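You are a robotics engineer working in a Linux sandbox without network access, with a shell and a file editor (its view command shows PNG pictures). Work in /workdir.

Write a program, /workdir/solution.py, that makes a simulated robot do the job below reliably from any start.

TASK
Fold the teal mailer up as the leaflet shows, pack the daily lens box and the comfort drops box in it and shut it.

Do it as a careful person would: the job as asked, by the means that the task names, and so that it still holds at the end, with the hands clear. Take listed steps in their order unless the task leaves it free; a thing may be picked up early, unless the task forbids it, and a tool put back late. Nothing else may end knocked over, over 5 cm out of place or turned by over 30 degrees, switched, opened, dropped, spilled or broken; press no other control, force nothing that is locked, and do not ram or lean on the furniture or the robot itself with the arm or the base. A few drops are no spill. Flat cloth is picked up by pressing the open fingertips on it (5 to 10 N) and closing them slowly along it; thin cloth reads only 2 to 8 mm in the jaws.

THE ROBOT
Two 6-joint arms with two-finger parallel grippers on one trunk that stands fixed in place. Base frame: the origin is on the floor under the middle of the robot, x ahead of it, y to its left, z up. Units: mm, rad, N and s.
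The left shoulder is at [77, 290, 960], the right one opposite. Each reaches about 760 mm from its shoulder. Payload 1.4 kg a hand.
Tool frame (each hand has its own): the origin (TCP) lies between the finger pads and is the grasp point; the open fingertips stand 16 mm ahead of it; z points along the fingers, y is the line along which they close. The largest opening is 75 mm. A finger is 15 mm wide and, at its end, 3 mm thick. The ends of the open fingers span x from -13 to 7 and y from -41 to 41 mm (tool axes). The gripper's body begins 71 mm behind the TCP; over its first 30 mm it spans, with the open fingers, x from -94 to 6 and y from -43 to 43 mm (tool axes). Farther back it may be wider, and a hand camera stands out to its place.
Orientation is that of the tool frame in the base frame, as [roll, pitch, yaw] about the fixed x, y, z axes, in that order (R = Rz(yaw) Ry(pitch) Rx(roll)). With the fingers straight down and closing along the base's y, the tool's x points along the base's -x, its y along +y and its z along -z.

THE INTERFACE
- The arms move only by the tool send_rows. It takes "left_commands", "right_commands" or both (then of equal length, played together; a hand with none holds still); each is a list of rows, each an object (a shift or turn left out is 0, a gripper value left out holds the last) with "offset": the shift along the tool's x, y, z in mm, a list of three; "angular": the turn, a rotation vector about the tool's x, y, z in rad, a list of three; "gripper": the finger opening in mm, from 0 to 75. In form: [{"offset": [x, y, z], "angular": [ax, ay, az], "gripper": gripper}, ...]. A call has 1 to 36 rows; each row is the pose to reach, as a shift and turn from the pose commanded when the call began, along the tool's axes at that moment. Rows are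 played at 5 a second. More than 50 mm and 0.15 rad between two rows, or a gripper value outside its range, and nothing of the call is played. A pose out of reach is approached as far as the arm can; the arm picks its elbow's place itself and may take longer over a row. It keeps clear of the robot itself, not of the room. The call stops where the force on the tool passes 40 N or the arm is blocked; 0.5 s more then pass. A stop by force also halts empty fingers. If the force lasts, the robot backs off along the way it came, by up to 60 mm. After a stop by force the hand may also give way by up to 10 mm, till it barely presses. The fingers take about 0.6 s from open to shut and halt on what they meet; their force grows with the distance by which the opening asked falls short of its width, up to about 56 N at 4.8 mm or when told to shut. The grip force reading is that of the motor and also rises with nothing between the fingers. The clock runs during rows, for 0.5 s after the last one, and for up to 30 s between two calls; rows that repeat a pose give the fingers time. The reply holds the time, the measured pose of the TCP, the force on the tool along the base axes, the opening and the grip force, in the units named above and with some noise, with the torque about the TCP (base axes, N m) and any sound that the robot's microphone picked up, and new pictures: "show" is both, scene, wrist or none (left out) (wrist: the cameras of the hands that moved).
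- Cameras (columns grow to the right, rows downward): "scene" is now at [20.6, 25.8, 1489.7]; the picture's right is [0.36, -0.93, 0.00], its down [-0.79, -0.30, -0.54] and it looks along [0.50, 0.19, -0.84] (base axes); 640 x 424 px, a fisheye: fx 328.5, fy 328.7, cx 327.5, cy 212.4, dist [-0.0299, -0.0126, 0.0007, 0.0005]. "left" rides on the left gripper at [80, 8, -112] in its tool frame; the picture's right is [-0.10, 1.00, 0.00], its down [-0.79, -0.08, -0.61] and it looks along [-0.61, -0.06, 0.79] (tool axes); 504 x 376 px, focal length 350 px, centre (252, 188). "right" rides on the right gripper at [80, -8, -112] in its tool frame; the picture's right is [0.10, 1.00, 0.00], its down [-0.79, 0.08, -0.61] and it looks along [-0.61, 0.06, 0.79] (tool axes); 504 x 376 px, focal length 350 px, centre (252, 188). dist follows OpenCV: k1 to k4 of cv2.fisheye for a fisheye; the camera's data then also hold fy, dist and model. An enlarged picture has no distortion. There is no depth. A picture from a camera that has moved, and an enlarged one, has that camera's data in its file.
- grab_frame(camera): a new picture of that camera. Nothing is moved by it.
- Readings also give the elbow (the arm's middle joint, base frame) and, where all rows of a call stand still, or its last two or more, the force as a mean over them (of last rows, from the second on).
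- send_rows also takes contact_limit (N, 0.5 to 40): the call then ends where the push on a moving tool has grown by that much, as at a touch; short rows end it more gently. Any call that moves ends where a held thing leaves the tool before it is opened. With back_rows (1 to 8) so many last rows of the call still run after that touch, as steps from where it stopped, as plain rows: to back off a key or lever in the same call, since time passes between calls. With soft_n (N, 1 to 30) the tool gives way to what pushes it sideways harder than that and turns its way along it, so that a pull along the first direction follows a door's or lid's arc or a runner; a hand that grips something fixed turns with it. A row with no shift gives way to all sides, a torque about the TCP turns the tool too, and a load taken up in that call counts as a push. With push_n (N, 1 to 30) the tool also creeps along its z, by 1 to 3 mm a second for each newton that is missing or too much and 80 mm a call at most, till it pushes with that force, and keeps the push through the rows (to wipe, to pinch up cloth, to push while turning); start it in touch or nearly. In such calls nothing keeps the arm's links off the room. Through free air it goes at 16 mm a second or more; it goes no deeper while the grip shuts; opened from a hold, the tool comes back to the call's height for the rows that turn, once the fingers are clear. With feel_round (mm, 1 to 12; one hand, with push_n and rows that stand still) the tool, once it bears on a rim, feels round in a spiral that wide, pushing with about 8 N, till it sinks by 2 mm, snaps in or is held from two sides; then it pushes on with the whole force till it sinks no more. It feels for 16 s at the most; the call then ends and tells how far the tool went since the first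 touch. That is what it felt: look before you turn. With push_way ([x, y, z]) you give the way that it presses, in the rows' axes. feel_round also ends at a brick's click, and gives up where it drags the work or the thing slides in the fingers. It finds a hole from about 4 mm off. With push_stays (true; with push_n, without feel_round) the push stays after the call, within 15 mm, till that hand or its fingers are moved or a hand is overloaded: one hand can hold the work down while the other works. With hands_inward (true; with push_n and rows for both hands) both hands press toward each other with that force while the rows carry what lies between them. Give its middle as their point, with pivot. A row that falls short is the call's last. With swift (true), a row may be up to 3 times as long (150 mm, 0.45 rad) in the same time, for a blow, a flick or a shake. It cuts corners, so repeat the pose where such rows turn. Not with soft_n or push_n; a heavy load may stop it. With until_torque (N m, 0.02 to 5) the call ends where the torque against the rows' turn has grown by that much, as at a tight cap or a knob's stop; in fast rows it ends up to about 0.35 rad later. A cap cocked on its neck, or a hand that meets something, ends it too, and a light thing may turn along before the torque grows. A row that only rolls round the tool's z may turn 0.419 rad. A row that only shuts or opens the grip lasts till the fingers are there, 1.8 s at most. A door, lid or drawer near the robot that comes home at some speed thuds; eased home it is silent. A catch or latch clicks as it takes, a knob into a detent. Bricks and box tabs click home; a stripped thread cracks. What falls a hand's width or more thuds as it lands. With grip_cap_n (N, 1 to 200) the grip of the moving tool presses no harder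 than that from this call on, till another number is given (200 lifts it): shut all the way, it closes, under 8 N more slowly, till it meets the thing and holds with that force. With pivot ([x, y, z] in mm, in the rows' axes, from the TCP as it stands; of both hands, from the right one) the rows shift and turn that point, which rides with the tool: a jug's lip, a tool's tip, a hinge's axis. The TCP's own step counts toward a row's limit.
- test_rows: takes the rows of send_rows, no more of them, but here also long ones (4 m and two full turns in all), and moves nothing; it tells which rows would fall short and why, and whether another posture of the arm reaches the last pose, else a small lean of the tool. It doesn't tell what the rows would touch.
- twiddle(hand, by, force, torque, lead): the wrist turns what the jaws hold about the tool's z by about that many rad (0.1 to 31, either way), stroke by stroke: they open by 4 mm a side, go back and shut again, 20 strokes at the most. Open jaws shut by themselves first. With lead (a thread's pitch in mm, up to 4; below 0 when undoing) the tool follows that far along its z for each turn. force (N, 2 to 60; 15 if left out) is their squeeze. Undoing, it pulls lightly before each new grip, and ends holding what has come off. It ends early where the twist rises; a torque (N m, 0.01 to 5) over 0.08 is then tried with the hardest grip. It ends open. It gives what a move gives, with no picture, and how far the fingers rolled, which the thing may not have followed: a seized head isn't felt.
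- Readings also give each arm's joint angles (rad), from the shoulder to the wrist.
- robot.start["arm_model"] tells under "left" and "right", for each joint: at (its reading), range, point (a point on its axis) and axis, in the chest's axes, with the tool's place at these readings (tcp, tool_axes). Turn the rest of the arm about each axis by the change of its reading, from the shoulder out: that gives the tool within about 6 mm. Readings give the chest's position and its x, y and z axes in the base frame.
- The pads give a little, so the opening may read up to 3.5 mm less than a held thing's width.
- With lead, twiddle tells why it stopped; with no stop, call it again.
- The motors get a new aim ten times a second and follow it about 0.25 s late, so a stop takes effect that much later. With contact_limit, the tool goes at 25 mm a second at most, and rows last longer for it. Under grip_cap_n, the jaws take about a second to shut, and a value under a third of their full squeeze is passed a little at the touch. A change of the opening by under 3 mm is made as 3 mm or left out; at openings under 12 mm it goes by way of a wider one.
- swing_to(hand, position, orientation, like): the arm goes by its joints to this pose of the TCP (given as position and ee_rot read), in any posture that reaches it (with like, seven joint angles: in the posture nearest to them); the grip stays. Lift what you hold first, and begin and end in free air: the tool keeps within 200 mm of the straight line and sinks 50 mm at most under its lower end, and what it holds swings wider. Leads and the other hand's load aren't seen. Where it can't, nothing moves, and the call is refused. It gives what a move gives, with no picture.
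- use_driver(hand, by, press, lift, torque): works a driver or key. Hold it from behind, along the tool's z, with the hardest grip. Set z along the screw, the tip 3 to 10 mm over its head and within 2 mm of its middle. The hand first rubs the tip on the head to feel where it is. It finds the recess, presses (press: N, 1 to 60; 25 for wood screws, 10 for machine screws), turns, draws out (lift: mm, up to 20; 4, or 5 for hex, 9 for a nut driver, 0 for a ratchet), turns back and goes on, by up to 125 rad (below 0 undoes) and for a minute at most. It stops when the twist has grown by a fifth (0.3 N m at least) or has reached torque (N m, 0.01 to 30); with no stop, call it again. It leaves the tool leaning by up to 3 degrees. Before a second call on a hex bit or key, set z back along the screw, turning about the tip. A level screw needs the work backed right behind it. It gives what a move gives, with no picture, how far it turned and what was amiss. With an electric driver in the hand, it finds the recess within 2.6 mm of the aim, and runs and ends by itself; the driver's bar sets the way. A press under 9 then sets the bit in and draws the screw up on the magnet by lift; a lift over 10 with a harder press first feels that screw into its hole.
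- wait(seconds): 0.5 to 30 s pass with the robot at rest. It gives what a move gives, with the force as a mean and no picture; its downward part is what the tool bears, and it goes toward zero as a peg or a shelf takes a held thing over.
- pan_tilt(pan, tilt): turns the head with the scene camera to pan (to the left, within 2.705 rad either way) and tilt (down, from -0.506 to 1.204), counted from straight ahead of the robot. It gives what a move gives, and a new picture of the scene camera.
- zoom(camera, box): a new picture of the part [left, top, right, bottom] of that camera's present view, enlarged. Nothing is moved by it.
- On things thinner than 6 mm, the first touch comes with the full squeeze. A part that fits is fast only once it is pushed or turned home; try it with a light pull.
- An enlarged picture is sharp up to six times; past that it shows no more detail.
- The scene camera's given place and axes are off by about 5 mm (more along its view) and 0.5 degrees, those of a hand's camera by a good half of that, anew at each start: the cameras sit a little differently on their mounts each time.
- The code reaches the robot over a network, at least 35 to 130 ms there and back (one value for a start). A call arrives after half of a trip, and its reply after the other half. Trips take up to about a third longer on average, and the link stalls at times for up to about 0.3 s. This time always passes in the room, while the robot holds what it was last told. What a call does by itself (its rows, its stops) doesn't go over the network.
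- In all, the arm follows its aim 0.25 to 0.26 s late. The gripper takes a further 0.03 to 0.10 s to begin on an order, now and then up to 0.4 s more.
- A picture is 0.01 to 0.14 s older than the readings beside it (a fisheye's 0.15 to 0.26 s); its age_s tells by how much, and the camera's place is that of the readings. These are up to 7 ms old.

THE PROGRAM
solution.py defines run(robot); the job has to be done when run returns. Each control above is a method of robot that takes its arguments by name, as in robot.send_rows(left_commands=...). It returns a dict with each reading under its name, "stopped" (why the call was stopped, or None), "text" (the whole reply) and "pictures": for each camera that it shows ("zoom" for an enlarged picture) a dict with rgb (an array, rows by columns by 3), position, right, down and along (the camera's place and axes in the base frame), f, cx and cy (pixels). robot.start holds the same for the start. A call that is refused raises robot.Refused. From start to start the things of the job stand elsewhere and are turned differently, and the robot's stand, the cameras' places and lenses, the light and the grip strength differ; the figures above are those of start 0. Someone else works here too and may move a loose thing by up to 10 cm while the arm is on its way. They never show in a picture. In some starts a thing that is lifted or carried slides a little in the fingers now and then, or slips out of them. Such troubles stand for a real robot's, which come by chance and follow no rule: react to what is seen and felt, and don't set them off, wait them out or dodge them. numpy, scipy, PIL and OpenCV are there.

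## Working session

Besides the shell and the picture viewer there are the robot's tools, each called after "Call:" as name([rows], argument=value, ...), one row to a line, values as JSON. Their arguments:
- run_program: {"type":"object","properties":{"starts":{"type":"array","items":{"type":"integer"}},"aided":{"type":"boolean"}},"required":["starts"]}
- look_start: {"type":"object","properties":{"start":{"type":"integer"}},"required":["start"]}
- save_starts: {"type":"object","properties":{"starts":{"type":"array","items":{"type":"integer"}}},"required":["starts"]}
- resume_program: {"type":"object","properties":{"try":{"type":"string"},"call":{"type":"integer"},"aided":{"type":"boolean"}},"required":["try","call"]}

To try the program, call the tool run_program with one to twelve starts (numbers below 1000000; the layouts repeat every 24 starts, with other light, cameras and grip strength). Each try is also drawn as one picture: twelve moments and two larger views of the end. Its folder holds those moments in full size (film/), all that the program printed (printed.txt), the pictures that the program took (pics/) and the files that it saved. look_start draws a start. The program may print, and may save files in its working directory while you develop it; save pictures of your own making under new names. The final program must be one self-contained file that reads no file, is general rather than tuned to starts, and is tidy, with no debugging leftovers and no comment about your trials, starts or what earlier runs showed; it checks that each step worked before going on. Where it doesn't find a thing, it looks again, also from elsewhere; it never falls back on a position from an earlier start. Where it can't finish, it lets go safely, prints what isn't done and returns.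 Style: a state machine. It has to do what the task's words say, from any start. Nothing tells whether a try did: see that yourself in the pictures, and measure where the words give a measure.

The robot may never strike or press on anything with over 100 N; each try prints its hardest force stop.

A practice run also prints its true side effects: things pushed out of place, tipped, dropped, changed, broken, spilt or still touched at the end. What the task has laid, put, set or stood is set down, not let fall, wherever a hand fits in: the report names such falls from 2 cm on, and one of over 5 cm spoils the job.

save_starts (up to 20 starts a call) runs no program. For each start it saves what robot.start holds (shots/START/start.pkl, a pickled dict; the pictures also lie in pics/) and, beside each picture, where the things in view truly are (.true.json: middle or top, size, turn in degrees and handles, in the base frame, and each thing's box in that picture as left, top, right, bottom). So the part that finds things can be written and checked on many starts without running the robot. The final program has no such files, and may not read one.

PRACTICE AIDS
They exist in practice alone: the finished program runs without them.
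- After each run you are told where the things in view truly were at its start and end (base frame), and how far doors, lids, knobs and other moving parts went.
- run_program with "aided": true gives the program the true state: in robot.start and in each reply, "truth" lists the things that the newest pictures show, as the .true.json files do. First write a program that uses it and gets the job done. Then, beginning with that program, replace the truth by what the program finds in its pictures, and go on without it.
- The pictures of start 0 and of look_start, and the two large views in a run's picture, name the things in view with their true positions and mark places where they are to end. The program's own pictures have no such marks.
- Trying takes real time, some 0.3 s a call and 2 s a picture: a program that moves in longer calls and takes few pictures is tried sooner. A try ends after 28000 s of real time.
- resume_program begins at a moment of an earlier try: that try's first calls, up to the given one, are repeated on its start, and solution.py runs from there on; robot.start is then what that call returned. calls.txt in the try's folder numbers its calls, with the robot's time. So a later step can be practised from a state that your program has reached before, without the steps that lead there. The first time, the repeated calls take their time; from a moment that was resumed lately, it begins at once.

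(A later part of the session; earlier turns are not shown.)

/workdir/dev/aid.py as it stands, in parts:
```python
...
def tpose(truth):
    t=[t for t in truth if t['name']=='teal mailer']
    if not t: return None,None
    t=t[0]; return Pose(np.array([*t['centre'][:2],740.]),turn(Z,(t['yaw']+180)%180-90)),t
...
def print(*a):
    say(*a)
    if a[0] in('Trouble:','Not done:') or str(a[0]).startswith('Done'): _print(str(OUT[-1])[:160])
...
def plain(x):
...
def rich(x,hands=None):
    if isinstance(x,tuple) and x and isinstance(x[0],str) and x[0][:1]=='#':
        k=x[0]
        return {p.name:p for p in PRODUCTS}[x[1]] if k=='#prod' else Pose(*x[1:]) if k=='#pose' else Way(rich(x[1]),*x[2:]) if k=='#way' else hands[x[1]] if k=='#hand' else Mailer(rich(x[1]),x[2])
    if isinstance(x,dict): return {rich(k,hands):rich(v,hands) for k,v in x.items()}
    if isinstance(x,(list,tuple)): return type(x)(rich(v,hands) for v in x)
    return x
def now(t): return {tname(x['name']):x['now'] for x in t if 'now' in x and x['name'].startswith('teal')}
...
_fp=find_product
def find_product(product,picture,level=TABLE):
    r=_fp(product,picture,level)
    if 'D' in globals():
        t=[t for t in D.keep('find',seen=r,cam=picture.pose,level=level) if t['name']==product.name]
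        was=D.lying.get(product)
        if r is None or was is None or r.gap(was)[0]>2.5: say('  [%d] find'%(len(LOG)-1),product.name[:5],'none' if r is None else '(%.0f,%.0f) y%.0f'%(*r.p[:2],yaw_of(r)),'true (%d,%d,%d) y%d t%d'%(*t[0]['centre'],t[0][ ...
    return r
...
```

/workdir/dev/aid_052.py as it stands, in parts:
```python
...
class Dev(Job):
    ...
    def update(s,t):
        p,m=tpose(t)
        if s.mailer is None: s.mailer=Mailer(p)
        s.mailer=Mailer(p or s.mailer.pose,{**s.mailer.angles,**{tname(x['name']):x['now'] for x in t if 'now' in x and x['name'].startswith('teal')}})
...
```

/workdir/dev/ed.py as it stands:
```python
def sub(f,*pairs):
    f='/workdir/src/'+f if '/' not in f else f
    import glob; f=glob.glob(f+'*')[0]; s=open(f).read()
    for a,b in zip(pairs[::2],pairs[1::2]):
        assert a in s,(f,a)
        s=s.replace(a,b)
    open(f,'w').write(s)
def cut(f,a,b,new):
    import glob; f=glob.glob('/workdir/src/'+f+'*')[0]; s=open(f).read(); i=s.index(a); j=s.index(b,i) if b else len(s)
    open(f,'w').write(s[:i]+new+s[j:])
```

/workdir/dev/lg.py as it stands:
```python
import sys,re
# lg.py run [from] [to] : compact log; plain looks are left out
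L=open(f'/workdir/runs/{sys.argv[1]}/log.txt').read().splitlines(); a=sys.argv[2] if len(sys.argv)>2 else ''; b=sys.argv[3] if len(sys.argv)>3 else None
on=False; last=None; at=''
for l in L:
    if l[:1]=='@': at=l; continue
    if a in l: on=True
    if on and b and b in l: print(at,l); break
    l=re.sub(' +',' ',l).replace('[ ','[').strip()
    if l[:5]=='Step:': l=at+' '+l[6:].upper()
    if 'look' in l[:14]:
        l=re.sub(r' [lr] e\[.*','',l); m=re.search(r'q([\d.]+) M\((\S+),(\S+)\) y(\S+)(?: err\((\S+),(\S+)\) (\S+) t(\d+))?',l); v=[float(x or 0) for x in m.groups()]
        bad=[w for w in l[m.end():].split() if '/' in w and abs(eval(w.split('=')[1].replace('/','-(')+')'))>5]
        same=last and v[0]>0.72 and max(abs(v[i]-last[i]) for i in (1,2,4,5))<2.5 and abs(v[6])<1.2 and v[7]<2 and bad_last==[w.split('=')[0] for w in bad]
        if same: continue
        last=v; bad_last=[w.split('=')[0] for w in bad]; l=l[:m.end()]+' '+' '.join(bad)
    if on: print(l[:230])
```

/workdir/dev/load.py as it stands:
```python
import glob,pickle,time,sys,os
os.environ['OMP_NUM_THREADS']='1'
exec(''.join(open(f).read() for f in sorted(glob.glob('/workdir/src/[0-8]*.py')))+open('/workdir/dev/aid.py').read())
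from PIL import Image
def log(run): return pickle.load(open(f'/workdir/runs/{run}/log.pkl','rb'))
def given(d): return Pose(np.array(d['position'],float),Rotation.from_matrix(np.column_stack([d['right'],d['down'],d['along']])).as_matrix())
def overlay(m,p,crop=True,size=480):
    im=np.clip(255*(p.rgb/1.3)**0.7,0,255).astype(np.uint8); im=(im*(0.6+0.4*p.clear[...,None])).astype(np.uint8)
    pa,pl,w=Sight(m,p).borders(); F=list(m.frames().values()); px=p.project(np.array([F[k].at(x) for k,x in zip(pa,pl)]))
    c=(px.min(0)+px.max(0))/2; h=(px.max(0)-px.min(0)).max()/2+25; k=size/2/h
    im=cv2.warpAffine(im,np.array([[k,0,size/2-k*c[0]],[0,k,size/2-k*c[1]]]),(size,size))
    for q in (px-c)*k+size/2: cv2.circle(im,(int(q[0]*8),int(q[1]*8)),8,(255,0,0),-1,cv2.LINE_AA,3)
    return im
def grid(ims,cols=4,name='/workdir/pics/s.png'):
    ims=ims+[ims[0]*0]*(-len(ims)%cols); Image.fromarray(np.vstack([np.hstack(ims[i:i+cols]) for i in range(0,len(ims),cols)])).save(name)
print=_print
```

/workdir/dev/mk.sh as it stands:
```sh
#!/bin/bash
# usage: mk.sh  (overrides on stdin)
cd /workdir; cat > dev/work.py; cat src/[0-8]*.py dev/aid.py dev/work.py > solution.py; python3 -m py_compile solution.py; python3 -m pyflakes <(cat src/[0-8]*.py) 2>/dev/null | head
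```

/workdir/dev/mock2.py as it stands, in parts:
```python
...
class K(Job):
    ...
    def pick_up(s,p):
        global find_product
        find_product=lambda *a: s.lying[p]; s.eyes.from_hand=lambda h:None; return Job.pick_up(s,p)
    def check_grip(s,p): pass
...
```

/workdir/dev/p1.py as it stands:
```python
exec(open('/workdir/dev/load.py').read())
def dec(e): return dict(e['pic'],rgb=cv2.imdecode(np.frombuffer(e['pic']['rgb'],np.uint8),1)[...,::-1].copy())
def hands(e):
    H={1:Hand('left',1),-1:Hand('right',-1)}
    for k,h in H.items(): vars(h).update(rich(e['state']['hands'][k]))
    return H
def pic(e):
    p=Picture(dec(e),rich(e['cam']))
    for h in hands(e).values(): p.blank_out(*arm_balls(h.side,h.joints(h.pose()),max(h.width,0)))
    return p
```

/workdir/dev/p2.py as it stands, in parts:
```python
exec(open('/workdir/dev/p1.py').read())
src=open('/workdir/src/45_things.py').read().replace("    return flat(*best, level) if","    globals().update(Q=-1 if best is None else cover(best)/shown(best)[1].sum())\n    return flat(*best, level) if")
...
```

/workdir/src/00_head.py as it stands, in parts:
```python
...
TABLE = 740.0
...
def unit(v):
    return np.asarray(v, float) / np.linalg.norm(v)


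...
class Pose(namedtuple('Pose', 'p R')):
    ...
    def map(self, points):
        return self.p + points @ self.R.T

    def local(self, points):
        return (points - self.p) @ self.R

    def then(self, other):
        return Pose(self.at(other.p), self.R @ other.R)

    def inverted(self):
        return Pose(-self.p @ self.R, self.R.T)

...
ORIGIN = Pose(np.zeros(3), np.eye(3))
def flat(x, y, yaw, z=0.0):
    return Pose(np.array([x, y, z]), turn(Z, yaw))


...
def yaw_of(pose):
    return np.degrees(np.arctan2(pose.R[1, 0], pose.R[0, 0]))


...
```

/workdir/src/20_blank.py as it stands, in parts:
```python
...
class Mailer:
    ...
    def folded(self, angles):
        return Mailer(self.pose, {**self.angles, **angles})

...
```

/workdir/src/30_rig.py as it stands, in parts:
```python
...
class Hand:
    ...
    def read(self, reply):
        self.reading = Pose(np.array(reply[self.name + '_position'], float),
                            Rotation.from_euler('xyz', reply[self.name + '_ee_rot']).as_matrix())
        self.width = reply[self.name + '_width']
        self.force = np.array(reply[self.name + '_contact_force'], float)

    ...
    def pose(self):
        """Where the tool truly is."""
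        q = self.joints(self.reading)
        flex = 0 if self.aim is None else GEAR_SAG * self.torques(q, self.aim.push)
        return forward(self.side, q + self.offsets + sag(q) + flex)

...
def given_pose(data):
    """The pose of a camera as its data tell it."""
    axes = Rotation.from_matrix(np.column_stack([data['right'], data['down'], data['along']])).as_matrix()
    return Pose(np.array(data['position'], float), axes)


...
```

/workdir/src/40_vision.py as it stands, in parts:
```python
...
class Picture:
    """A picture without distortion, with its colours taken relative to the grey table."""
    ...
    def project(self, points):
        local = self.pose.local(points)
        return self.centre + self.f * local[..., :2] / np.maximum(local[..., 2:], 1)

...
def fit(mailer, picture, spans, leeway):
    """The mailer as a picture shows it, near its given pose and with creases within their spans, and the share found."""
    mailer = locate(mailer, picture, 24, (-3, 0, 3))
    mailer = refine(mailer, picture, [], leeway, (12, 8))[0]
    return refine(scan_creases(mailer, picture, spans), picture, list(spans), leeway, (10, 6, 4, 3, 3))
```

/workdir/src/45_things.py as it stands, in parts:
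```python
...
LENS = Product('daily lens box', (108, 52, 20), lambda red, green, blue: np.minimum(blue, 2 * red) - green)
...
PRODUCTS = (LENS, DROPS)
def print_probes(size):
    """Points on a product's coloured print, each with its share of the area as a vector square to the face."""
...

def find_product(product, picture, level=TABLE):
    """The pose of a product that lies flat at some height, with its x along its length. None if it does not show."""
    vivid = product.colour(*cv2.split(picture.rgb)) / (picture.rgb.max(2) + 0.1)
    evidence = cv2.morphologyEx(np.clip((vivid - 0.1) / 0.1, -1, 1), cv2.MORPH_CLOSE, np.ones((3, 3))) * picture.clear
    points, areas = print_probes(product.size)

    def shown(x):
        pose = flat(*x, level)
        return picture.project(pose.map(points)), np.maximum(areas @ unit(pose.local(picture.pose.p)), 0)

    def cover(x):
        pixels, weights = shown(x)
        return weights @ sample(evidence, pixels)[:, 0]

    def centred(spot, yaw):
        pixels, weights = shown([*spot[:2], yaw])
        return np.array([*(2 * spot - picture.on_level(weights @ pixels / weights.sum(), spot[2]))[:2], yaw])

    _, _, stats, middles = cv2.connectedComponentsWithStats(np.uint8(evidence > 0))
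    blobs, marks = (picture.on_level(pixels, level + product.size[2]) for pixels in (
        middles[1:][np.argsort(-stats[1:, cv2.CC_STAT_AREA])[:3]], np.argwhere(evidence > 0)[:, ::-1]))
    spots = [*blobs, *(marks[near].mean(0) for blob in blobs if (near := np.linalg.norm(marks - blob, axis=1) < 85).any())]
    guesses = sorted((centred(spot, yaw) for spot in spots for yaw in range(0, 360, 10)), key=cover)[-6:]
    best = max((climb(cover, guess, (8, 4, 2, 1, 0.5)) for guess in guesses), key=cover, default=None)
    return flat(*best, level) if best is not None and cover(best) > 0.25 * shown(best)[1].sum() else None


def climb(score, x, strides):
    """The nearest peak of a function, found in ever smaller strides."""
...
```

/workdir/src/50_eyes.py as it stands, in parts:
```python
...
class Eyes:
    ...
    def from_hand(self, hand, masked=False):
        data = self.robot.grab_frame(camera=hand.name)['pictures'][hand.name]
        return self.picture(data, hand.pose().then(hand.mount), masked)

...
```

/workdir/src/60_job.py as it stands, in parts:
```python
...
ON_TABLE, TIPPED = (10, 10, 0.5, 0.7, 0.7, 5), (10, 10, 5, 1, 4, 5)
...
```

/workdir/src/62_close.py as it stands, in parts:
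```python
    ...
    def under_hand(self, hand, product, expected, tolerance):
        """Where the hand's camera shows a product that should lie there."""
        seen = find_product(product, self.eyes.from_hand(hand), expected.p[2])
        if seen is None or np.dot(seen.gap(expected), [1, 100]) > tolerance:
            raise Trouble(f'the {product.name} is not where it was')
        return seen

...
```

View /workdir/pics/s.png

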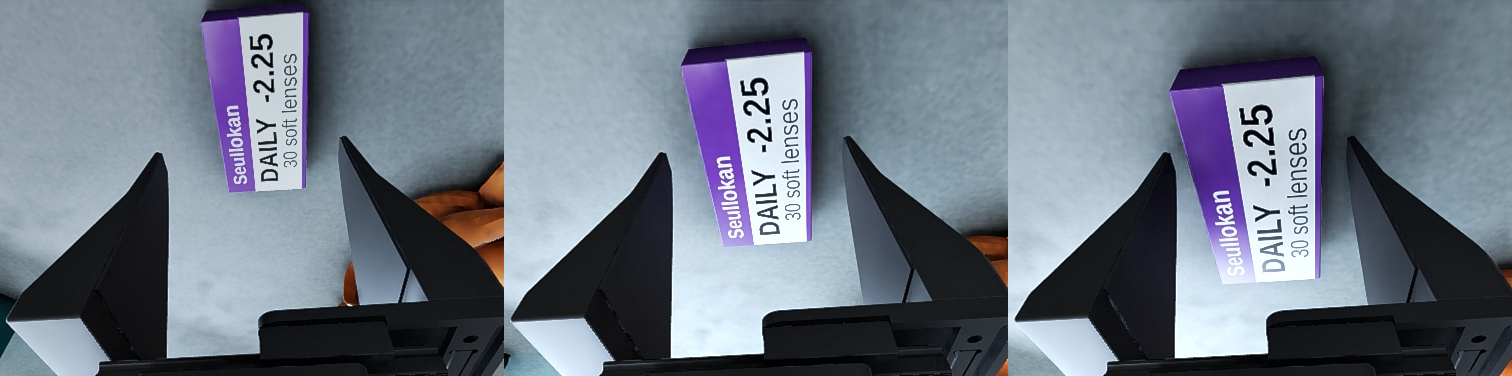

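```bash
cd /workdir && sed -n 1,75p src/40_vision.py; cat dev/p2.py; cat > /tmp/v.py <<'EOF'
exec(open('/workdir/dev/p1.py').read())
L=log('061_start0')
ims=[]
for i in (47,48):
    p=Picture(dec(L[i]),rich(L[i]['cam']))
    vivid = LENS.colour(*cv2.split(p.rgb)) / (p.rgb.max(2) + 0.1)
    ev=np.clip((vivid - 0.1) / 0.1, -1, 1)
    im=np.repeat(np.uint8(127+127*ev)[...,None],3,2).copy()
    pts,ar=print_probes(LENS.size); P=rich(L[i]['seen'])
    for q in p.project(P.map(pts[ar@unit(P.local(p.pose.p))>0]))[::3]: cv2.circle(im,(int(q[0]),int(q[1])),1,(255,0,0),-1)
    ims.append(im)
grid(ims,2)
EOF
python3 /tmp/v.py
```

```text
# ---------------------------------------------------------------- seeing

MAP_CORNER = np.array([-120, -222])


def panel_map():
    """For each square millimetre of the flat blank, the index of its panel, or -1."""
    labels = np.full((444, 400), -1, np.int16)
    for index, panel in enumerate(PANELS.values()):
        cv2.fillPoly(labels, [np.round((panel.outline - MAP_CORNER) * 16).astype(np.int32)], index, shift=4)
    return labels


PANEL_MAP = panel_map()


def panel_at(points):
    columns, rows = np.clip(np.round(points[..., :2] - MAP_CORNER), 0, (399, 443)).astype(int).T
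    return PANEL_MAP[rows, columns].T


def rim_pieces(length=6.0):
    """The panels' rims in short pieces: panel, middle, half its run, the way out, and whether it is a cut edge."""
    pieces = []
    for index, panel in enumerate(PANELS.values()):
        sense = np.sign(cv2.contourArea(panel.outline.astype(np.float32), oriented=True))
        for a, b in zip(panel.outline, np.roll(panel.outline, -1, axis=0)):
            count = max(1, round(np.linalg.norm(b - a) / length))
            run = np.array([*(b - a) / count, 0])
            out = sense * unit(cross(run, Z))
            for middle in np.array([*a, CARD / 2]) + run * (np.arange(count)[:, None] + 0.5):
                pieces.append((index, middle, run / 2, out, panel_at(middle + 1.2 * out) in (-1, index)))
    return [np.array(column) for column in zip(*pieces)]


RIM_PANEL, RIM_MIDDLE, RIM_RUN, RIM_OUT, RIM_CUT = rim_pieces()


def sample(image, pixels):
    pixels = pixels.astype(np.float32).reshape(len(pixels), -1, 2)
    return cv2.remap(image, pixels, None, cv2.INTER_LINEAR, borderMode=cv2.BORDER_REPLICATE)


def fill(image, polygons, value):
    for polygon in np.round(np.clip(polygons, -4000, 4000) * 16).astype(np.int32):
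        cv2.fillPoly(image, [polygon], value, shift=4)


class Picture:
    """A picture without distortion, with its colours taken relative to the grey table."""

    def __init__(self, data, pose):
        self.pose, self.f, self.centre = pose, data['f'], np.array([data['cx'], data['cy']])
        rgb = cv2.GaussianBlur(data['rgb'].astype(np.float32), (0, 0), 0.7)
        self.clear = np.ones(rgb.shape[:2], np.float32)
        grid = np.mgrid[0:rgb.shape[1]:8, 0:rgb.shape[0]:8].reshape(2, -1).T
        colours, ahead = rgb[grid[:, 1], grid[:, 0]], self.on_level(grid, TABLE)[:, 0]
        grey = (colours.min(1) > 0.6 * colours.max(1)) & (colours.min(1) > 45) & (ahead > 310) & (ahead < 750)
        self.rgb = rgb / (np.median(colours[grey], axis=0) if grey.sum() > 50 else np.float32(rgb.mean()))
        red, green, blue = cv2.split(self.rgb)
        self.tint = np.minimum(green, 1.1 * blue) - red
        self.teal = np.clip((self.tint - 0.3 * green) / (green + 0.06) / 0.3, -1, 1)       # 0 where it is too dark to tell

    def project(self, points):
        local = self.pose.local(points)
        return self.centre + self.f * local[..., :2] / np.maximum(local[..., 2:], 1)

    def on_level(self, pixels, height):
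        """Where the rays through some pixels come to a height."""
        rays = np.append((pixels - self.centre) / self.f, np.ones_like(pixels[..., :1]), axis=-1) @ self.pose.R.T
        return self.pose.p + rays * (height - self.pose.p[2]) / np.minimum(rays[..., 2:], -1e-3)

    def blank_out(self, centres, radii):
        """Marks what some balls may hide."""
        for pixel, depth, radius in zip(self.project(centres), self.pose.local(centres)[:, 2], radii):
exec(open('/workdir/dev/p1.py').read())
src=open('/workdir/src/45_things.py').read().replace("    return flat(*best, level) if","    globals().update(Q=-1 if best is None else cover(best)/shown(best)[1].sum())\n    return flat(*best, level) if")
items=[]
for run in sys.argv[2:]:
    L=log(run); off=None
    for i,e in enumerate(L):
        if e['tag']=='look' and i<8: T=tpose(e['truth'])[0]; F=rich(e['seen']).pose.then(T.inverted())
        if e['tag'] in('find','grip') and e['pic']['f']<360 and e['pic']['rgb'] and dec(e)['rgb'].shape[1]==504:
            cam=rich(e['cam']); ts=[t for t in e['truth'] if 'box' in t['name'] and t['name'][:4]!='mail']
            if not ts: continue
            t=min(ts,key=lambda t:np.linalg.norm(t['centre']-cam.p))
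            if np.linalg.norm(t['centre']-cam.p)<260: items.append((run,i,e['tag'],Picture(dec(e),cam),e['level'],{p.name:p for p in PRODUCTS}[t['name']],F.then(flat(*t['centre'][:2],t['yaw'],t['centre'][2]))))
for th in sys.argv[1].split(','):
    exec(src.replace('vivid - 0.17','vivid - '+th)); last=None
    for run,i,tag,p,lv,pr,T in items:
        r=find_product(pr,p,lv)
        if run!=last: print('\n',th,run,end=': '); last=run
        d=None if r is None else T.local(r.p)[:2]*np.sign(T.local(p.pose.p)[0])
        print('%d%s h%d q%.1f %s'%(i,tag[0]*(tag=='grip'),p.pose.p[2]-lv,Q,'-' if r is None else '(%.0f,%.0f,%.0f)'%(*d,yaw_of(T.inverted().then(r)))),end='; ')
```

View /workdir/pics/s.png

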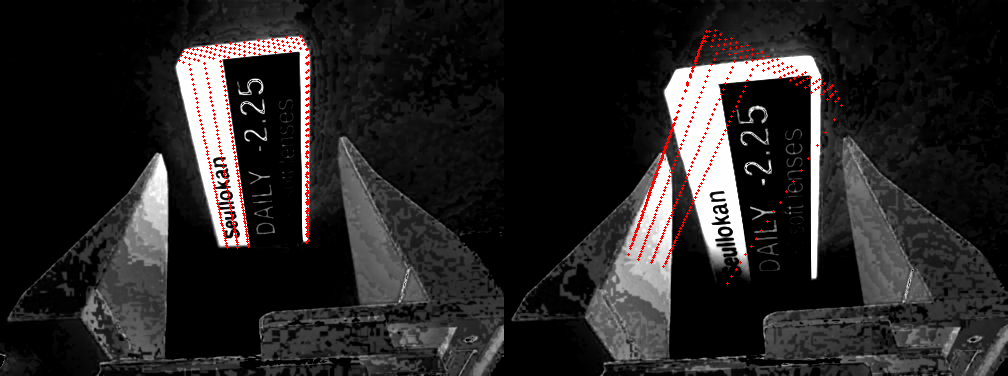

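```bash
cd /workdir && cat > /tmp/e.py <<'EOF'
import sys; sys.path.insert(0,'dev')
from ed import *
sub('45','def find_product(product, picture, level=TABLE):','def find_product(product, picture, level=TABLE, expected=None):',
'''    best = max((climb(''','''    guesses += [] if expected is None else [np.array([*expected.p[:2], yaw_of(expected)])]
    best = max((climb(''')
sub('62','self.eyes.from_hand(hand), expected.p[2])','self.eyes.from_hand(hand), expected.p[2], expected)')
sub('/workdir/dev/aid.py','def find_product(product,picture,level=TABLE):\n    r=_fp(product,picture,level)','def find_product(product,picture,level=TABLE,expected=None):\n    r=_fp(product,picture,level,expected)')
EOF
python3 /tmp/e.py; cat > dev/p2.py <<'EOF'
exec(open('/workdir/dev/p1.py').read())
src=open('/workdir/src/45_things.py').read().replace("    return flat(*best, level) if","    globals().update(Q=-1 if best is None else cover(best)/shown(best)[1].sum())\n    return flat(*best, level) if")
items=[]; F=ORIGIN
for run in sys.argv[2:]:
    L=log(run); seen=set()
    for i,e in enumerate(L):
        if e['tag']=='look' and i<8 and tpose(e['truth'])[0]: T=tpose(e['truth'])[0]; F=rich(e['seen']).pose.then(T.inverted())
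        if e['tag'] in('find','grip') and e['pic']['rgb']:
            cam=rich(e['cam']); ts=[t for t in e['truth'] if 'box' in t['name'] and t['name'][:4]!='mail']
            if not ts: continue
            hand=cam.p[2]<1300; p=Picture(dec(e),cam) if hand else pic(e)
            t=min(ts,key=lambda t:np.linalg.norm(p.project(np.array(t['centre'],float))-p.centre))
            key=(t['name'],tuple(np.round(np.array(t['centre'])/8)))
            if hand and np.linalg.norm(t['centre']-cam.p)>260 or not hand and (key in seen or e['seen'] is None): continue
            if not hand: seen.add(key)
            items.append((run,i,e['tag'][0] if hand else 'H',p,e['level'],{p.name:p for p in PRODUCTS}[t['name']],F.then(flat(*t['centre'][:2],t['yaw'],t['centre'][2]))))
for th in sys.argv[1].split(','):
    a,b=th.split(':'); exec(src.replace('max(2) + 0.1','max(2) + '+a).replace('vivid - 0.1) / 0.1','vivid - %s) / %s'%(b,b))); R={}
    for run,i,tag,p,lv,pr,T in items:
        r=find_product(pr,p,lv,None if tag=='H' else flat(*T.p[:2]+3,yaw_of(T)+2,lv))
        d=[99,99,99] if r is None else [*T.local(r.p)[:2],yaw_of(T.inverted().then(r))]
        R.setdefault((tag,pr.name[:5]),[]).append([Q,*np.abs(d)])
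        if np.abs(d).max()>8: print('  bad',run,i,tag,round(Q,2),np.round(d))
    for k,v in R.items(): v=np.array(v); print(th,k,len(v),'Qmin %.2f med %.2f'%(v[:,0].min(),np.median(v[:,0])),'err med',np.median(v[:,1:],0),'max',v[:,1:].max(0))
EOF
ls runs | tail -20; time python3 dev/p2.py 0.1:0.1,0.3:0.08 060_start0 060_start1 060_start3 060_start11 061_start0
```

```text
052_start11
052_start4
053_start4
054_start4
055_start7
056_start7
057_start7
058_start0
058_start1
058_start11
058_start3
059_start0
059_start1
059_start11
059_start3
060_start0
060_start1
060_start11
060_start3
061_start0
  bad 060_start0 16 H -1 [99 99 99]
  bad 060_start11 27 H 0.0 [99 99 99]
  bad 060_start11 38 H -1 [99 99 99]
0.1:0.1 ('H', 'daily') 7 Qmin 0.90 med 0.96 err med [0.6 0.9 0.4] max [1.6 2.1 0.9]
0.1:0.1 ('f', 'daily') 17 Qmin 0.63 med 0.90 err med [2.6 1.5 0.5] max [5.8 5.6 1. ]
0.1:0.1 ('H', 'comfo') 4 Qmin -1.00 med -0.50 err med [99. 99. 99.] max [99. 99. 99.]
0.1:0.1 ('f', 'comfo') 11 Qmin 0.41 med 0.78 err med [1.1 1.2 0.5] max [3.1 2.8 1. ]
0.1:0.1 ('g', 'comfo') 9 Qmin 0.42 med 0.69 err med [0.6 0.9 0.5] max [2.5 1.5 1.4]
0.1:0.1 ('g', 'daily') 9 Qmin 0.77 med 0.91 err med [1.4 1.6 0.4] max [4.1 4.7 0.5]
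  bad 060_start0 16 H -1 [99 99 99]
  bad 060_start11 27 H -1 [99 99 99]
  bad 060_start11 38 H -1 [99 99 99]
0.3:0.08 ('H', 'daily') 7 Qmin 0.91 med 0.97 err med [0.7 1.1 0.4] max [1.5 2.2 0.9]
0.3:0.08 ('f', 'daily') 17 Qmin 0.64 med 0.91 err med [2.6 1.3 0.5] max [5.8 5.6 1. ]
0.3:0.08 ('H', 'comfo') 4 Qmin -1.00 med -1.00 err med [99. 99. 99.] max [99. 99. 99.]
0.3:0.08 ('f', 'comfo') 11 Qmin 0.41 med 0.78 err med [1.1 1.2 0.5] max [2.9 2.8 1. ]
0.3:0.08 ('g', 'comfo') 9 Qmin 0.41 med 0.68 err med [0.5 1.  0.5] max [2.3 1.4 1.4]
0.3:0.08 ('g', 'daily') 9 Qmin 0.77 med 0.92 err med [1.4 1.6 0.4] max [4.1 4.7 0.5]
real	0m16.073s
user	0m15.260s
sys	0m0.707s
```

```bash
cd /workdir && sed -i 's/max(2) + 0.1)/max(2) + 0.3)/; s/(vivid - 0.1) \/ 0.1/(vivid - 0.08) \/ 0.08/' src/45_things.py && sed -i 's/find_product=lambda \*a: s.lying\[p\]/find_product=lambda *a: s.lying[p]/' dev/mock2.py && echo "TRIES_A_STEP=2; RESUME=('061_start0',); PRODS=['daily','comfo']" | dev/mk.sh
```

```text
(no output)
```

Call:
resume_program(try="061_start0", call=914, aided=true)

```text
start 0: the program ran to its end; ended at 1280 s after 560 calls; force stops 0; side effects: none; picture: runs/062_start0/film.png
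truly, at the start (base frame, mm): teal mailer middle [461.0, -58.0, 741.0], turned -86.0 degrees; daily lens box middle [450.0, 282.0, 750.0], turned 140.0 degrees; teal mailer inside top [465.0, -57.0, 743.0], turned -86.0 degrees; comfort drops box middle [468.0, -362.0, 749.0], turned -164.0 degrees; teal mailer left front ear middle [370.0, 45.0, 741.0], turned to -0.0 degrees (shut 90.0, open 0.0); teal mailer left inner wall middle [448.0, 131.0, 741.0], turned to 0.0 degrees (shut 90.0, open 0.0); teal mailer left wall top middle [450.0, 97.0, 741.0], turned to 0.0 degrees (shut 90.0, open 0.0); teal mailer left outer wall middle [453.0, 62.0, 741.0], turned to -0.0 degrees (shut 90.0, open 0.0); teal mailer front wall middle [376.0, -63.0, 741.0], turned to 0.0 degrees (shut 90.0, open 0.0); teal mailer left back ear middle [537.0, 56.0, 741.0], turned to 0.0 degrees (shut 90.0, open 0.0); mailing box middle [617.0, -518.0, 770.0], turned 155.0 degrees; teal mailer back wall middle [546.0, -52.0, 741.0], turned to -0.0 degrees (shut 90.0, open 0.0); teal mailer right front ear middle [384.0, -172.0, 741.0], turned to -0.0 degrees (shut 90.0, open 0.0); teal mailer left lid wing middle [623.0, 53.0, 741.0], turned to 0.0 degrees (shut 90.0, open 0.0); teal mailer right inner wall middle [473.0, -246.0, 741.0], turned to 0.0 degrees (shut 90.0, open 0.0); teal mailer right outer wall middle [469.0, -177.0, 741.0], turned to -0.0 degrees (shut 90.0, open 0.0)
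truly, at the end (base frame, mm): teal mailer middle [396.0, -23.0, 741.0], turned -91.0 degrees; daily lens box middle [402.0, -21.0, 753.0], turned 89.0 degrees; teal mailer right wall top middle [394.0, -108.0, 805.0], turned to 83.0 degrees (shut 90.0, open 0.0); mailing box middle [617.0, -518.0, 770.0], turned 155.0 degrees; teal mailer right lid wing middle [390.0, -100.0, 813.0], turned to 88.3 degrees (shut 90.0, open 0.0); teal mailer right front ear middle [365.0, -107.0, 771.0], turned to 89.5 degrees (shut 90.0, open 0.0); teal mailer right outer wall middle [394.0, -111.0, 773.0], turned to 89.6 degrees (shut 90.0, open 0.0); teal mailer right inner wall middle [394.0, -104.0, 774.0], turned to 96.3 degrees (shut 90.0, open 0.0); orange t-shirt middle [652.0, 387.0, 768.0], its own corners (two of the hem, then the upper outer ends) [[589.0, 405.0, 742.0], [618.0, 318.0, 742.0], [648.0, 291.0, 741.0], [608.0, 469.0, 741.0]], the middle of its top edge [752.0, 366.0, 742.0], 20% lying open; teal mailer left wall top middle [397.0, 63.0, 805.0], turned to 81.6 degrees (shut 90.0, open 0.0); teal mailer left lid wing middle [393.0, 55.0, 813.0], turned to 88.3 degrees (shut 90.0, open 0.0); teal mailer left front ear middle [367.0, 63.0, 771.0], turned to 89.5 degrees (shut 90.0, open 0.0)
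truly, parts that move: teal mailer left front ear turns from 90 (shut) to 0 (open) degrees: -0 at the start, -0 to 89.5 on the way, 89.5 at the end; teal mailer left inner wall turns from 90 (shut) to 0 (open) degrees: 0 at the start, 0 to 110.9 on the way, 97.7 at the end; teal mailer left wall top turns from 90 (shut) to 0 (open) degrees: 0 at the start, 0 to 98.6 on the way, 81.6 at the end; teal mailer left outer wall turns from 90 (shut) to 0 (open) degrees: -0 at the start, -0 to 90.9 on the way, 89.6 at the end; teal mailer front wall turns from 90 (shut) to 0 (open) degrees: 0 at the start, 0 to 91.3 on the way, 90.9 at the end; teal mailer left back ear turns from 90 (shut) to 0 (open) degrees: 0 at the start, 0 to 100.8 on the way, 89.5 at the end; teal mailer back wall turns from 90 (shut) to 0 (open) degrees: -0 at the start, -0 to 91.2 on the way, 91.2 at the end; teal mailer right front ear turns from 90 (shut) to 0 (open) degrees: -0 at the start, -0 to 90 on the way, 89.5 at the end
Not done: shut the lid and what comes after it.
```

```bash
cd /workdir; python3 dev/lg.py 062_start0 | head -90
```

```text
resumed (np.float64(1.0000000000000568), '061_start0', 44)
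@914 [0] t=810.1 PACK THE DAILY LENS BOX
[2] find daily (431,363) y142 true (428,360,750) y143 t0
[3] find daily (432,363) y142 true (428,360,750) y143 t0
[5] grip [-1.3 -0.5] y179 true [-3 -4 11] t0 l e[2 -1 -1] F[-1 0 3] w51.0
[6] grip [-1.3 -0.6] y179 true [-4 -6 10] t0 l e[2 0 -3] F[0 1 -4] w51.0
[7] grip [-1.5 -0.2] y179 true [-6 -1 10] t1 l e[4 -5 2] F[0 1 -2] w51.0
[8] grip [-1.4 -0.4] y179 true [-2 -5 9] t0 l e[-2 -2 -1] F[4 -2 -2] w51.0
[9] grip [-1.7 -0.4] y179 true [-2 -5 8] t0 l e[0 -7 -2] F[-4 5 0] w51.0
[10] look q0.83 M(388,-51) y0 err(6,0) 0.5 t0 
[11] over: M(382,-51,741) y0 t0 Lbe=90 Lfe=90 Li=98 Lo=90 Lt=82 Lw=4 Ri=97 Rt=82 back=89 front=89 lid=-16 daily(388,-50,835) y90 t1 comfo(378,-434,749) y-180 t0 | l e[1 0 2] F[-5 4 -2] w51.0
. down l e[0 -1 2] F[-5 6 2] w51.0
[12] look q0.81 M(393,-53) y2 err(7,0) -0.5 t0 
[13] find daily (397,-49) y91 true (391,-49,753) y91 t0
@973 [14] t=855.0 PACK THE COMFORT DROPS BOX
[16] find comfo (377,-435) y180 true (378,-434,749) y-180 t0
[17] find comfo (379,-434) y180 true (378,-434,749) y-180 t0
[19] grip [0.2 0.1] y-180 true [-1 0 10] t0 r e[1 0 0] F[-2 0 2] w44.1
[20] grip [0.1 0.2] y-180 true [-2 1 9] t0 r e[0 -1 0] F[1 1 -2] w44.1
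[21] grip [0.1 -0. ] y-180 true [-1 0 9] t0 r e[0 -1 1] F[-3 0 1] w44.1
[22] grip [-0.2 0.1] y-180 true [0 3 9] t0 r e[-3 3 0] F[4 0 0] w44.1
[23] grip [0.1 0.2] y-180 true [-1 6 8] t0 r e[0 3 0] F[-4 -3 0] w44.1
[25] over: M(386,-53,741) y2 t0 Li=98 Lt=82 Rbe=90 Rfe=90 Ri=97 Ro=90 Rt=82 back=89 front=89 lid=-16 daily(391,-49,753) y91 t0 comfo(391,-53,831) y-88 t1 | r e[0 0 -1] F[-1 -1 -1] w44.1
. down r e[1 1 3] F[-2 -1 2] w44.1
[27] find comfo (399,-53) y-88 true (392,-53,772) y-88 t0
@1030 [28] t=897.3 BEND THE LEFT WING IN
. pinched r e[0 0 0] F[2 1 0] w2.1
[30] look q0.81 M(394,-53) y2 err(7,0) -0.5 t2 
[31] over: M(391,-57,742) y-2 t0 Lbe=90 Li=98 Lt=82 Lw=140 Rbe=90 Rfe=90 Ri=97 Ro=90 Rt=82 front=88 lid=-22 daily(396,-53,753) y88 t0 comfo(397,-57,773) y-92 t0 | l e[-1 -3 -2] F[0 1 2] w0.0 P[4 -3 -3] r e[-1 -1 -2] F[1 0 26] w2.1
[32] look q0.79 M(398,-55) y0 err(7,0) 0.1 t0 
@1089 [33] t=955.8 BEND THE RIGHT WING IN
. pinched l e[-2 1 -1] F[2 -2 1] w2.1
[35] look q0.74 M(399,-55) y1 err(7,0) 0.6 t2 
[36] over: M(397,-51,742) y4 t0 Lbe=90 Li=98 Lo=90 Lt=82 Rbe=90 Ri=97 Ro=90 Rt=82 Rw=136 front=87 lid=-20 daily(402,-47,753) y94 t0 comfo(403,-51,773) y-86 t0 | l e[-1 3 -3] F[1 0 27] w2.1 P[0 0 -20] r e[1 0 -1] F[-1 -2 2] w0.0 P[
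[37] look q0.85 M(402,-53) y2 err(6,-0) 0.0 t0 
@1144 [38] t=1011.4 BRING THE MAILER WITHIN REACH
. pinched r e[-1 -2 0] F[0 0 0] w2.1
[40] look q0.87 M(385,-49) y-0 err(7,-0) -0.5 t0 
@1169 [41] t=1034.3 BEND THE TUCK
. pinched l e[0 -1 0] F[0 -1 0] w2.1
[43] look q0.78 M(386,-47) y-0 err(7,1) -0.1 t2 
. pinched l e[-2 2 -1] F[0 1 23] w2.1 P[0 0 -20] r e[-1 1 1] F[2 1 1] w2.1
[44] bent: M(379,-48,741) y0 t0 Lbe=90 Li=98 Lo=90 Lt=82 Lw=82 Rfe=90 Rt=82 Rw=80 back=86 front=87 lid=-18 tuck=99 daily(384,-44,753) y90 t0 comfo(385,-48,772) y-90 t0 | l e[-2 2 -1] F[-1 1 25] w2.1 P[0 0 -20] r e[-1 1 3] F[0 -2 7
[45] up: M(379,-48,742) y0 t0 Lbe=90 Li=98 Lo=90 Lt=82 Lw=82 Rfe=90 Rt=82 Rw=80 back=91 front=87 lid=4 tuck=63 daily(384,-44,753) y90 t0 comfo(385,-48,773) y-90 t0 | l e[-2 1 -1] F[0 0 25] w2.1 P[0 0 -20] r e[-2 1 2] F[0 1 -1] w2.
@1240 [47] t=1098.2 SHUT THE LID
[49] 10,68: M(378,-47,741) y0 t0 Lbe=90 Lfe=90 Li=98 Lo=90 Lt=82 Lw=82 Rbe=90 Rw=80 back=91 front=89 lid=13 tuck=62 daily(383,-43,753) y90 t0 comfo(383,-47,772) y-90 t0 | l e[0 0 0] F[0 0 -1] w0.0 P[0 0 0] r e[0 -2 -1] F[-2 -2 0] 
[50] 26,66: M(377,-47,741) y0 t0 Lbe=90 Lfe=90 Li=98 Lo=90 Lt=82 Lw=83 Rbe=90 Rw=82 back=91 front=89 lid=22 tuck=80 daily(382,-43,753) y90 t0 comfo(383,-47,772) y-90 t0 | l e[-1 0 -1] F[4 -1 -3] w0.0 P[0 1 0] r e[0 -1 -1] F[1 0 1]
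[51] 34,68: M(377,-47,742) y0 t0 Lbe=90 Lfe=90 Li=98 Lo=90 Lt=82 Lw=86 Rbe=90 Rw=86 back=91 front=89 lid=28 tuck=82 daily(382,-43,753) y90 t0 comfo(383,-47,773) y-90 t0 | l e[1 -1 1] F[2 -1 -1] w0.0 P[-1 1 0] r e[0 0 -1] F[4 1 2] 
[52] 38,92: M(381,-46,741) y-1 t0 Lbe=90 Lfe=90 Li=98 Lo=90 Lt=82 Lw=88 Rt=83 Rw=88 back=91 front=89 lid=40 tuck=90 daily(385,-42,753) y89 t0 comfo(386,-46,772) y-91 t0 | l e[0 0 0] F[0 0 -1] w0.0 P[0 1 0] r e[-2 -2 -1] F[0 0 3] w
[53] 43,112: M(383,-42,741) y-2 t0 Lbe=90 Lfe=90 Li=98 Lo=90 Lt=82 Lw=88 Rt=83 Rw=88 back=91 front=89 lid=48 tuck=108 daily(389,-40,753) y88 t0 comfo(390,-43,772) y-92 t0 | l e[2 0 -1] F[2 -1 -3] w0.0 P[-1 2 0] r e[0 0 0] F[-4 0 2
[54] 58,114: M(386,-41,742) y-2 t0 Lbe=90 Li=98 Lo=90 Lt=82 Lw=89 Rfe=90 Rt=83 Rw=89 back=91 front=91 lid=68 tuck=95 daily(392,-39,753) y88 t0 comfo(393,-42,772) y-92 t0 | l e[4 0 1] F[9 0 0] w0.0 P[-3 2 0] r e[-5 -2 -8] F[-7 -2 2
[55] 67,106: M(385,-41,741) y-2 t0 Lbe=90 Li=98 Lo=90 Lt=82 Lw=89 Rfe=90 Rt=83 Rw=89 back=91 front=91 lid=72 tuck=90 daily(391,-39,753) y88 t0 comfo(392,-42,772) y-92 t0 | l e[4 -2 1] F[2 1 1] w0.0 P[-4 2 -1] r e[-2 -1 -4] F[-3 1 
[56] in: M(385,-40,741) y-2 t0 Lbe=90 Li=98 Lo=90 Lt=82 Lw=89 Rfe=90 Rt=83 Rw=89 back=91 front=91 lid=74 tuck=60 daily(391,-38,753) y88 t0 comfo(392,-42,772) y-92 t0 | l e[4 -1 1] F[-1 0 1] w0.0 r e[3 -1 -1] F[-2 -2 2] w53.7 P[-1 
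[57] pressed: M(387,-36,741) y-2 t0 Lbe=90 Li=98 Lo=90 Lt=82 Lw=89 Rfe=90 Rt=83 Rw=89 back=91 front=91 lid=87 tuck=36 daily(394,-34,753) y88 t0 comfo(394,-37,772) y-92 t0 | l e[5 -2 2] F[-1 0 0] w0.0 r e[3 3 4] F[-6 -9 20] w53.7 P
[58] look q0.77 M(392,-35) y-2 err(5,-0) -0.4 t0 tuck=88/48 Rw=82/88
@1362 [59] t=1190.9 SHUT THE LID
[60] look q0.78 M(394,-31) y-4 err(5,-1) 1.0 t0 tuck=88/55 Rw=82/88
[61] 67,68: M(387,-30,741) y-4 t0 Lbe=90 Li=98 Lo=90 Lt=82 Lw=89 Rfe=90 Rt=83 Rw=89 back=91 front=91 lid=71 tuck=62 daily(393,-29,753) y86 t0 comfo(394,-33,772) y-94 t0 | l e[-1 0 0] F[-1 0 0] w0.0 P[0 0 0] r e[0 -1 0] F[-2 -1 0] 
[62] 69,66: M(387,-30,741) y-4 t0 Lbe=90 Li=98 Lo=90 Lt=82 Lw=89 Rfe=90 Rt=83 Rw=89 back=91 front=91 lid=73 tuck=63 daily(394,-29,753) y86 t0 comfo(394,-33,772) y-94 t0 | l e[-1 0 0] F[-4 1 1] w0.0 P[0 0 0] r e[0 -1 -1] F[2 0 -1] 
[63] 71,68: M(388,-30,741) y-4 t0 Lbe=90 Li=98 Lo=90 Lt=82 Lw=89 Rfe=90 Rt=83 Rw=89 back=91 front=91 lid=74 tuck=66 daily(395,-29,753) y86 t0 comfo(395,-33,772) y-94 t0 | l e[0 1 0] F[3 0 0] w0.0 P[0 0 0] r e[1 -1 -1] F[-1 1 -2] w
[64] 73,92: M(390,-31,741) y-3 t0 Lbe=90 Li=98 Lo=90 Lt=82 Lw=89 Rfe=90 Rt=83 Rw=89 back=91 front=91 lid=81 tuck=77 daily(397,-29,753) y86 t0 comfo(398,-33,772) y-93 t0 | l e[1 0 0] F[4 -1 0] w0.0 P[-1 0 0] r e[-1 0 -1] F[-2 -2 0]
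[65] 75,112: M(400,-30,741) y-3 t0 Lbe=90 Li=98 Lo=90 Lt=82 Lw=89 Rfe=90 Rt=83 Rw=89 back=91 front=91 lid=82 tuck=78 daily(406,-29,753) y86 t0 comfo(406,-32,772) y-94 t0 | l e[8 -2 -1] F[15 0 2] w0.0 P[-6 1 0] r e[-4 4 -3] F[-14 0
[66] 77,114: M(402,-30,741) y-3 t0 Lbe=90 Li=98 Lo=90 Lt=82 Lw=89 Rfe=90 Rt=83 Rw=89 back=91 front=91 lid=82 tuck=78 daily(408,-28,753) y86 t0 comfo(408,-32,772) y-93 t0 | l e[11 -1 -1] F[13 -1 2] w0.0 P[-5 1 0] r e[-4 5 -2] F[-12
[67] 79,106: M(399,-30,742) y-2 t0 Lbe=90 Li=98 Lo=90 Lt=82 Lw=89 Rfe=90 Rt=83 Rw=89 back=91 front=91 lid=82 tuck=78 daily(404,-28,753) y87 t0 comfo(404,-32,773) y-92 t0 | l e[7 -1 -2] F[11 -2 0] w0.0 P[-6 1 0] r e[-1 3 0] F[-11 0
[68] in: M(393,-30,741) y0 t0 Lbe=90 Li=98 Lo=90 Lt=82 Lw=89 Rfe=90 Rt=83 Rw=89 back=91 front=91 lid=76 tuck=60 daily(399,-28,753) y89 t0 comfo(399,-31,772) y-91 t0 | l e[4 0 -1] F[2 0 0] w0.0 r e[1 -3 -4] F[-2 0 2] w53.7 P[-1 0 -
[69] pressed: M(397,-23,741) y-1 t0 Lbe=90 Li=98 Lo=90 Lt=82 Lw=89 Rfe=90 Rt=83 Rw=89 back=91 front=91 lid=87 tuck=40 daily(403,-21,753) y89 t0 comfo(403,-24,772) y-91 t0 | l e[6 0 -1] F[2 0 0] w0.0 r e[5 4 5] F[-2 -5 14] w53.7 P[
[70] look q0.79 M(401,-22) y-1 err(5,1) -0.0 t0 
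Not done: shut the lid and what comes after it.
end t=1280.2
```

```bash
cd /workdir && sed -n 75,200p src/40_vision.py; cat > /tmp/v.py <<'EOF'
exec(open('/workdir/dev/p1.py').read())
L=log('062_start0')
ims=[]
for i in range(49,58):
    e=L[i]; d=dec(e); e['cam']=plain(rich(e['state']['fix']).then(given_pose(d))); p=pic(e)
    m=rich(e['state']['job']['mailer']); a=now(e['truth']); T=tpose(e['truth'])[0]
    g=m.folded({'lid':a['lid']-8,'tuck':a['tuck']+12})
    t=time.time(); s,q=fit(g,p,{'lid':(g.angles['lid']-21,g.angles['lid']+21),'tuck':(g.angles['tuck']-35,g.angles['tuck']+21)},ON_TABLE)
    print(e['tag'],'q%.2f'%q,'lid %.1f/%.1f tuck %.1f/%.1f'%(s.angles['lid'],a['lid'],s.angles['tuck'],a['tuck']),(s.pose.p-T.p)[:2],'%.1f'%(yaw_of(s.pose)-yaw_of(T)),'%.1fs'%(time.time()-t))
    ims.append(overlay(s,p,size=400))
grid(ims[1:],4)
EOF
python3 /tmp/v.py
```

```text
        for pixel, depth, radius in zip(self.project(centres), self.pose.local(centres)[:, 2], radii):
            if depth > 2 * radius + 10:
                cv2.circle(self.clear, pixel.astype(int).tolist(), int(self.f * (radius + 8) / depth), 0, -1)


class Sight:
    """How the mailer would look in a picture: teal but for its cut edges."""

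    def __init__(self, mailer, picture):
        self.picture, self.frames = picture, list(mailer.frames().values())
        self.origins, self.axes = (np.array(column) for column in zip(*self.frames))
        self.middle, self.run, self.out, self.normal = (
            np.einsum('nij,nj->ni', self.axes[RIM_PANEL], vectors) for vectors in (RIM_MIDDLE, RIM_RUN, RIM_OUT, RIM_OUT * 0 + Z))
        self.middle += self.origins[RIM_PANEL]

    def in_view(self, points):
        """Which of the points on the rims no other panel hides."""
        eye = self.picture.pose.p
        eyes, rays = ((eye - self.origins)[:, None] @ self.axes), (points - eye) @ self.axes
        share = (CARD / 2 - eyes[..., 2]) / np.where(rays[..., 2] == 0, 1e-9, rays[..., 2])
        panels = np.arange(len(PANELS))[:, None]
        crossed = (panel_at(eyes + rays * share[..., None]) == panels) & (share > 0) & (share < 0.996)
        return ~(crossed & (panels != RIM_PANEL)).any(0)

    def facing(self, directions):
        return ((self.picture.pose.p - self.middle) * directions).sum(1) > 0

    def image(self):
        image = np.zeros(self.picture.teal.shape, np.float32)
        for frame, panel in zip(self.frames, PANELS.values()):
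            faces = [np.insert(panel.outline, 2, level, axis=1) for level in (0, CARD)]
            fill(image, self.picture.project(frame.map(np.array(faces))), 1)
        shown = RIM_CUT & self.facing(self.out) & self.in_view(self.middle)
        sides = [self.middle + along * self.run + up * self.normal for along, up in ((1, 1), (1, -1), (-1, -1), (-1, 1))]
        fill(image, self.picture.project(np.stack(sides, axis=1)[shown]), 0)
        return image

    def borders(self):
        """Where teal should end: panels, places on the flat blank, and the way out of the teal in the picture."""
        image, picture, found = self.image(), self.picture, []
        for face in (1, -1):
            points = self.middle + face * CARD / 2 * self.normal
            pixels = picture.project(points)
            run = picture.project(points + self.run) - pixels
            length = np.linalg.norm(run, axis=1, keepdims=True) + 1e-9
            across = run[:, ::-1] * [1, -1] / length
            step = sample(image, pixels - 1.8 * across) - sample(image, pixels + 1.8 * across)
            inside = ((pixels > 3) & (pixels < np.array(image.shape[::-1]) - 4)).all(1)
            keep = ((np.abs(step) > 0.6) & (length > 0.7) & (sample(picture.clear, pixels) > 0.99))[:, 0] & inside
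            keep &= (self.facing(face * self.normal) | self.facing(self.out)) & self.in_view(points)
            found.append((RIM_PANEL[keep], RIM_MIDDLE[keep] + face * CARD / 2 * Z, (across * np.sign(step))[keep]))
        return [np.concatenate(column) for column in zip(*found)]


def nearest_fall(image, pixels, ways, reach):
    """How far along each way the image falls most steeply, and by how much."""
    offsets = np.arange(-reach - 1, reach + 1.1, 0.5)
    profiles = sample(image, pixels[:, None] + offsets[:, None] * ways[:, None])
    falls, offsets, rows = profiles[:, :-4] - profiles[:, 4:], offsets[2:-2], np.arange(len(pixels))
    best = np.clip(np.argmax(falls * (1 - 0.4 * np.abs(offsets) / reach), axis=1), 1, len(offsets) - 2)
    before, top, after = (falls[rows, best + k] for k in (-1, 0, 1))
    return offsets[best] + 0.5 * np.clip(0.5 * (before - after) / np.minimum(before - 2 * top + after, -1e-3), -1, 1), top


def locate(mailer, picture, reach, turns):
    """The mailer slid by up to some pixels, and turned by one of some angles, to where it covers most teal."""
    def small(image):
        return cv2.resize(image, None, fx=0.25, fy=0.25, interpolation=cv2.INTER_AREA)

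    evidence, choices = np.pad(small(picture.teal * picture.clear), reach // 4), []
    for angle in turns:
        turned = mailer.nudged(np.array([0, 0, 0, 0, 0, angle]))
        _, score, _, place = cv2.minMaxLoc(cv2.matchTemplate(evidence, small(Sight(turned, picture).image()), cv2.TM_CCORR))
        choices.append((score, angle, 4 * (np.array(place) - reach // 4)))
    _, angle, shift = max(choices, key=lambda choice: choice[0])
    middle = np.mean([block[0].p for block in mailer.blocks()], axis=0)
    return mailer.nudged(np.array([*picture.on_level(picture.project(middle) + shift, middle[2]) - middle, 0, 0, angle]))


def scan_creases(mailer, picture, spans):
    """Tries each crease of {name: (least, most)} over its span, in turn, and keeps the angle that fits best."""
    evidence = cv2.GaussianBlur(picture.teal * picture.clear, (0, 0), 1.5) * (800 / picture.f) ** 2
    for name, span in spans.items():
        choices = [mailer.folded({name: angle}) for angle in steps(*span, 3.5)]
        mailer = max(choices, key=lambda choice, was=mailer.angles[name]: (
            np.vdot(Sight(choice, picture).image(), evidence) - 1.5 * abs(choice.angles[name] - was)))
    return mailer


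def refine(mailer, picture, creases, leeway, reaches, sharp=False):
    """Draws the mailer's borders on to the picture's. Returns it, and the share of its borders that were found."""
    change, leeway = np.zeros(6 + len(creases)), np.array([*leeway, *[6.0] * len(creases)])
    for reach in reaches:
        panels, places, ways = Sight(mailer.nudged(change, creases), picture).borders()
        if len(panels) < 20:
            return mailer, 0.0

        def pixels(change):
            origins, axes = (np.array(column)[panels] for column in zip(*mailer.nudged(change, creases).frames().values()))
            return picture.project(origins + np.einsum('nij,nj->ni', axes, places))

        here = pixels(change)
        gaps, falls = nearest_fall(3 * picture.tint if sharp else picture.teal, here, ways, reach)
        slopes = np.column_stack([((pixels(change + 0.1 * e) - here) * ways).sum(1) / 0.1 for e in np.eye(len(change))])
        step, scale = np.zeros(len(change)), max(reach / 4, 0.7)
        for _ in range(5):
            weights = (falls > 0.25) / (scale ** 2 + (gaps - slopes @ step) ** 2) / 4
            step = np.linalg.solve(slopes.T * weights @ slopes + np.diag(leeway ** -2.0), slopes.T * weights @ gaps - change / leeway ** 2)
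        change = change + step
    return mailer.nudged(change, creases), np.mean((falls > 0.25) & (np.abs(gaps - slopes @ step) < 2))


def fit(mailer, picture, spans, leeway):
    """The mailer as a picture shows it, near its given pose and with creases within their spans, and the share found."""
    mailer = locate(mailer, picture, 24, (-3, 0, 3))
    mailer = refine(mailer, picture, [], leeway, (12, 8))[0]
    return refine(scan_creases(mailer, picture, spans), picture, list(spans), leeway, (10, 6, 4, 3, 3))
10,68 q0.79 lid 11.8/13.2 tuck 61.5/62.2 [5.6 0.5] -0.1 0.1s
26,66 q0.79 lid 20.8/22.0 tuck 92.0/80.0 [ 6.6 -0. ] -0.2 0.1s
34,68 q0.75 lid 35.5/28.3 tuck 60.8/82.2 [ 6.7 -0. ] -0.2 0.1s
38,92 q0.73 lid 40.7/40.5 tuck 101.0/90.1 [5.1 0.8] 0.6 0.1s
43,112 q0.86 lid 63.6/47.5 tuck 121.5/108.3 [ 6.2 -0. ] -0.2 0.1s
58,114 q0.76 lid 78.3/67.5 tuck 83.2/95.3 [ 5.1 -0.2] -0.1 0.1s
67,106 q0.74 lid 79.5/71.9 tuck 83.2/89.8 [5.8 0. ] -0.5 0.1s
in q0.84 lid 78.1/73.9 tuck 68.9/60.5 [ 6.2 -0.2] 0.3 0.1s
pressed q0.59 lid 87.1/87.1 tuck 44.1/35.8 [0.3 0.6] 0.2 0.1s
```

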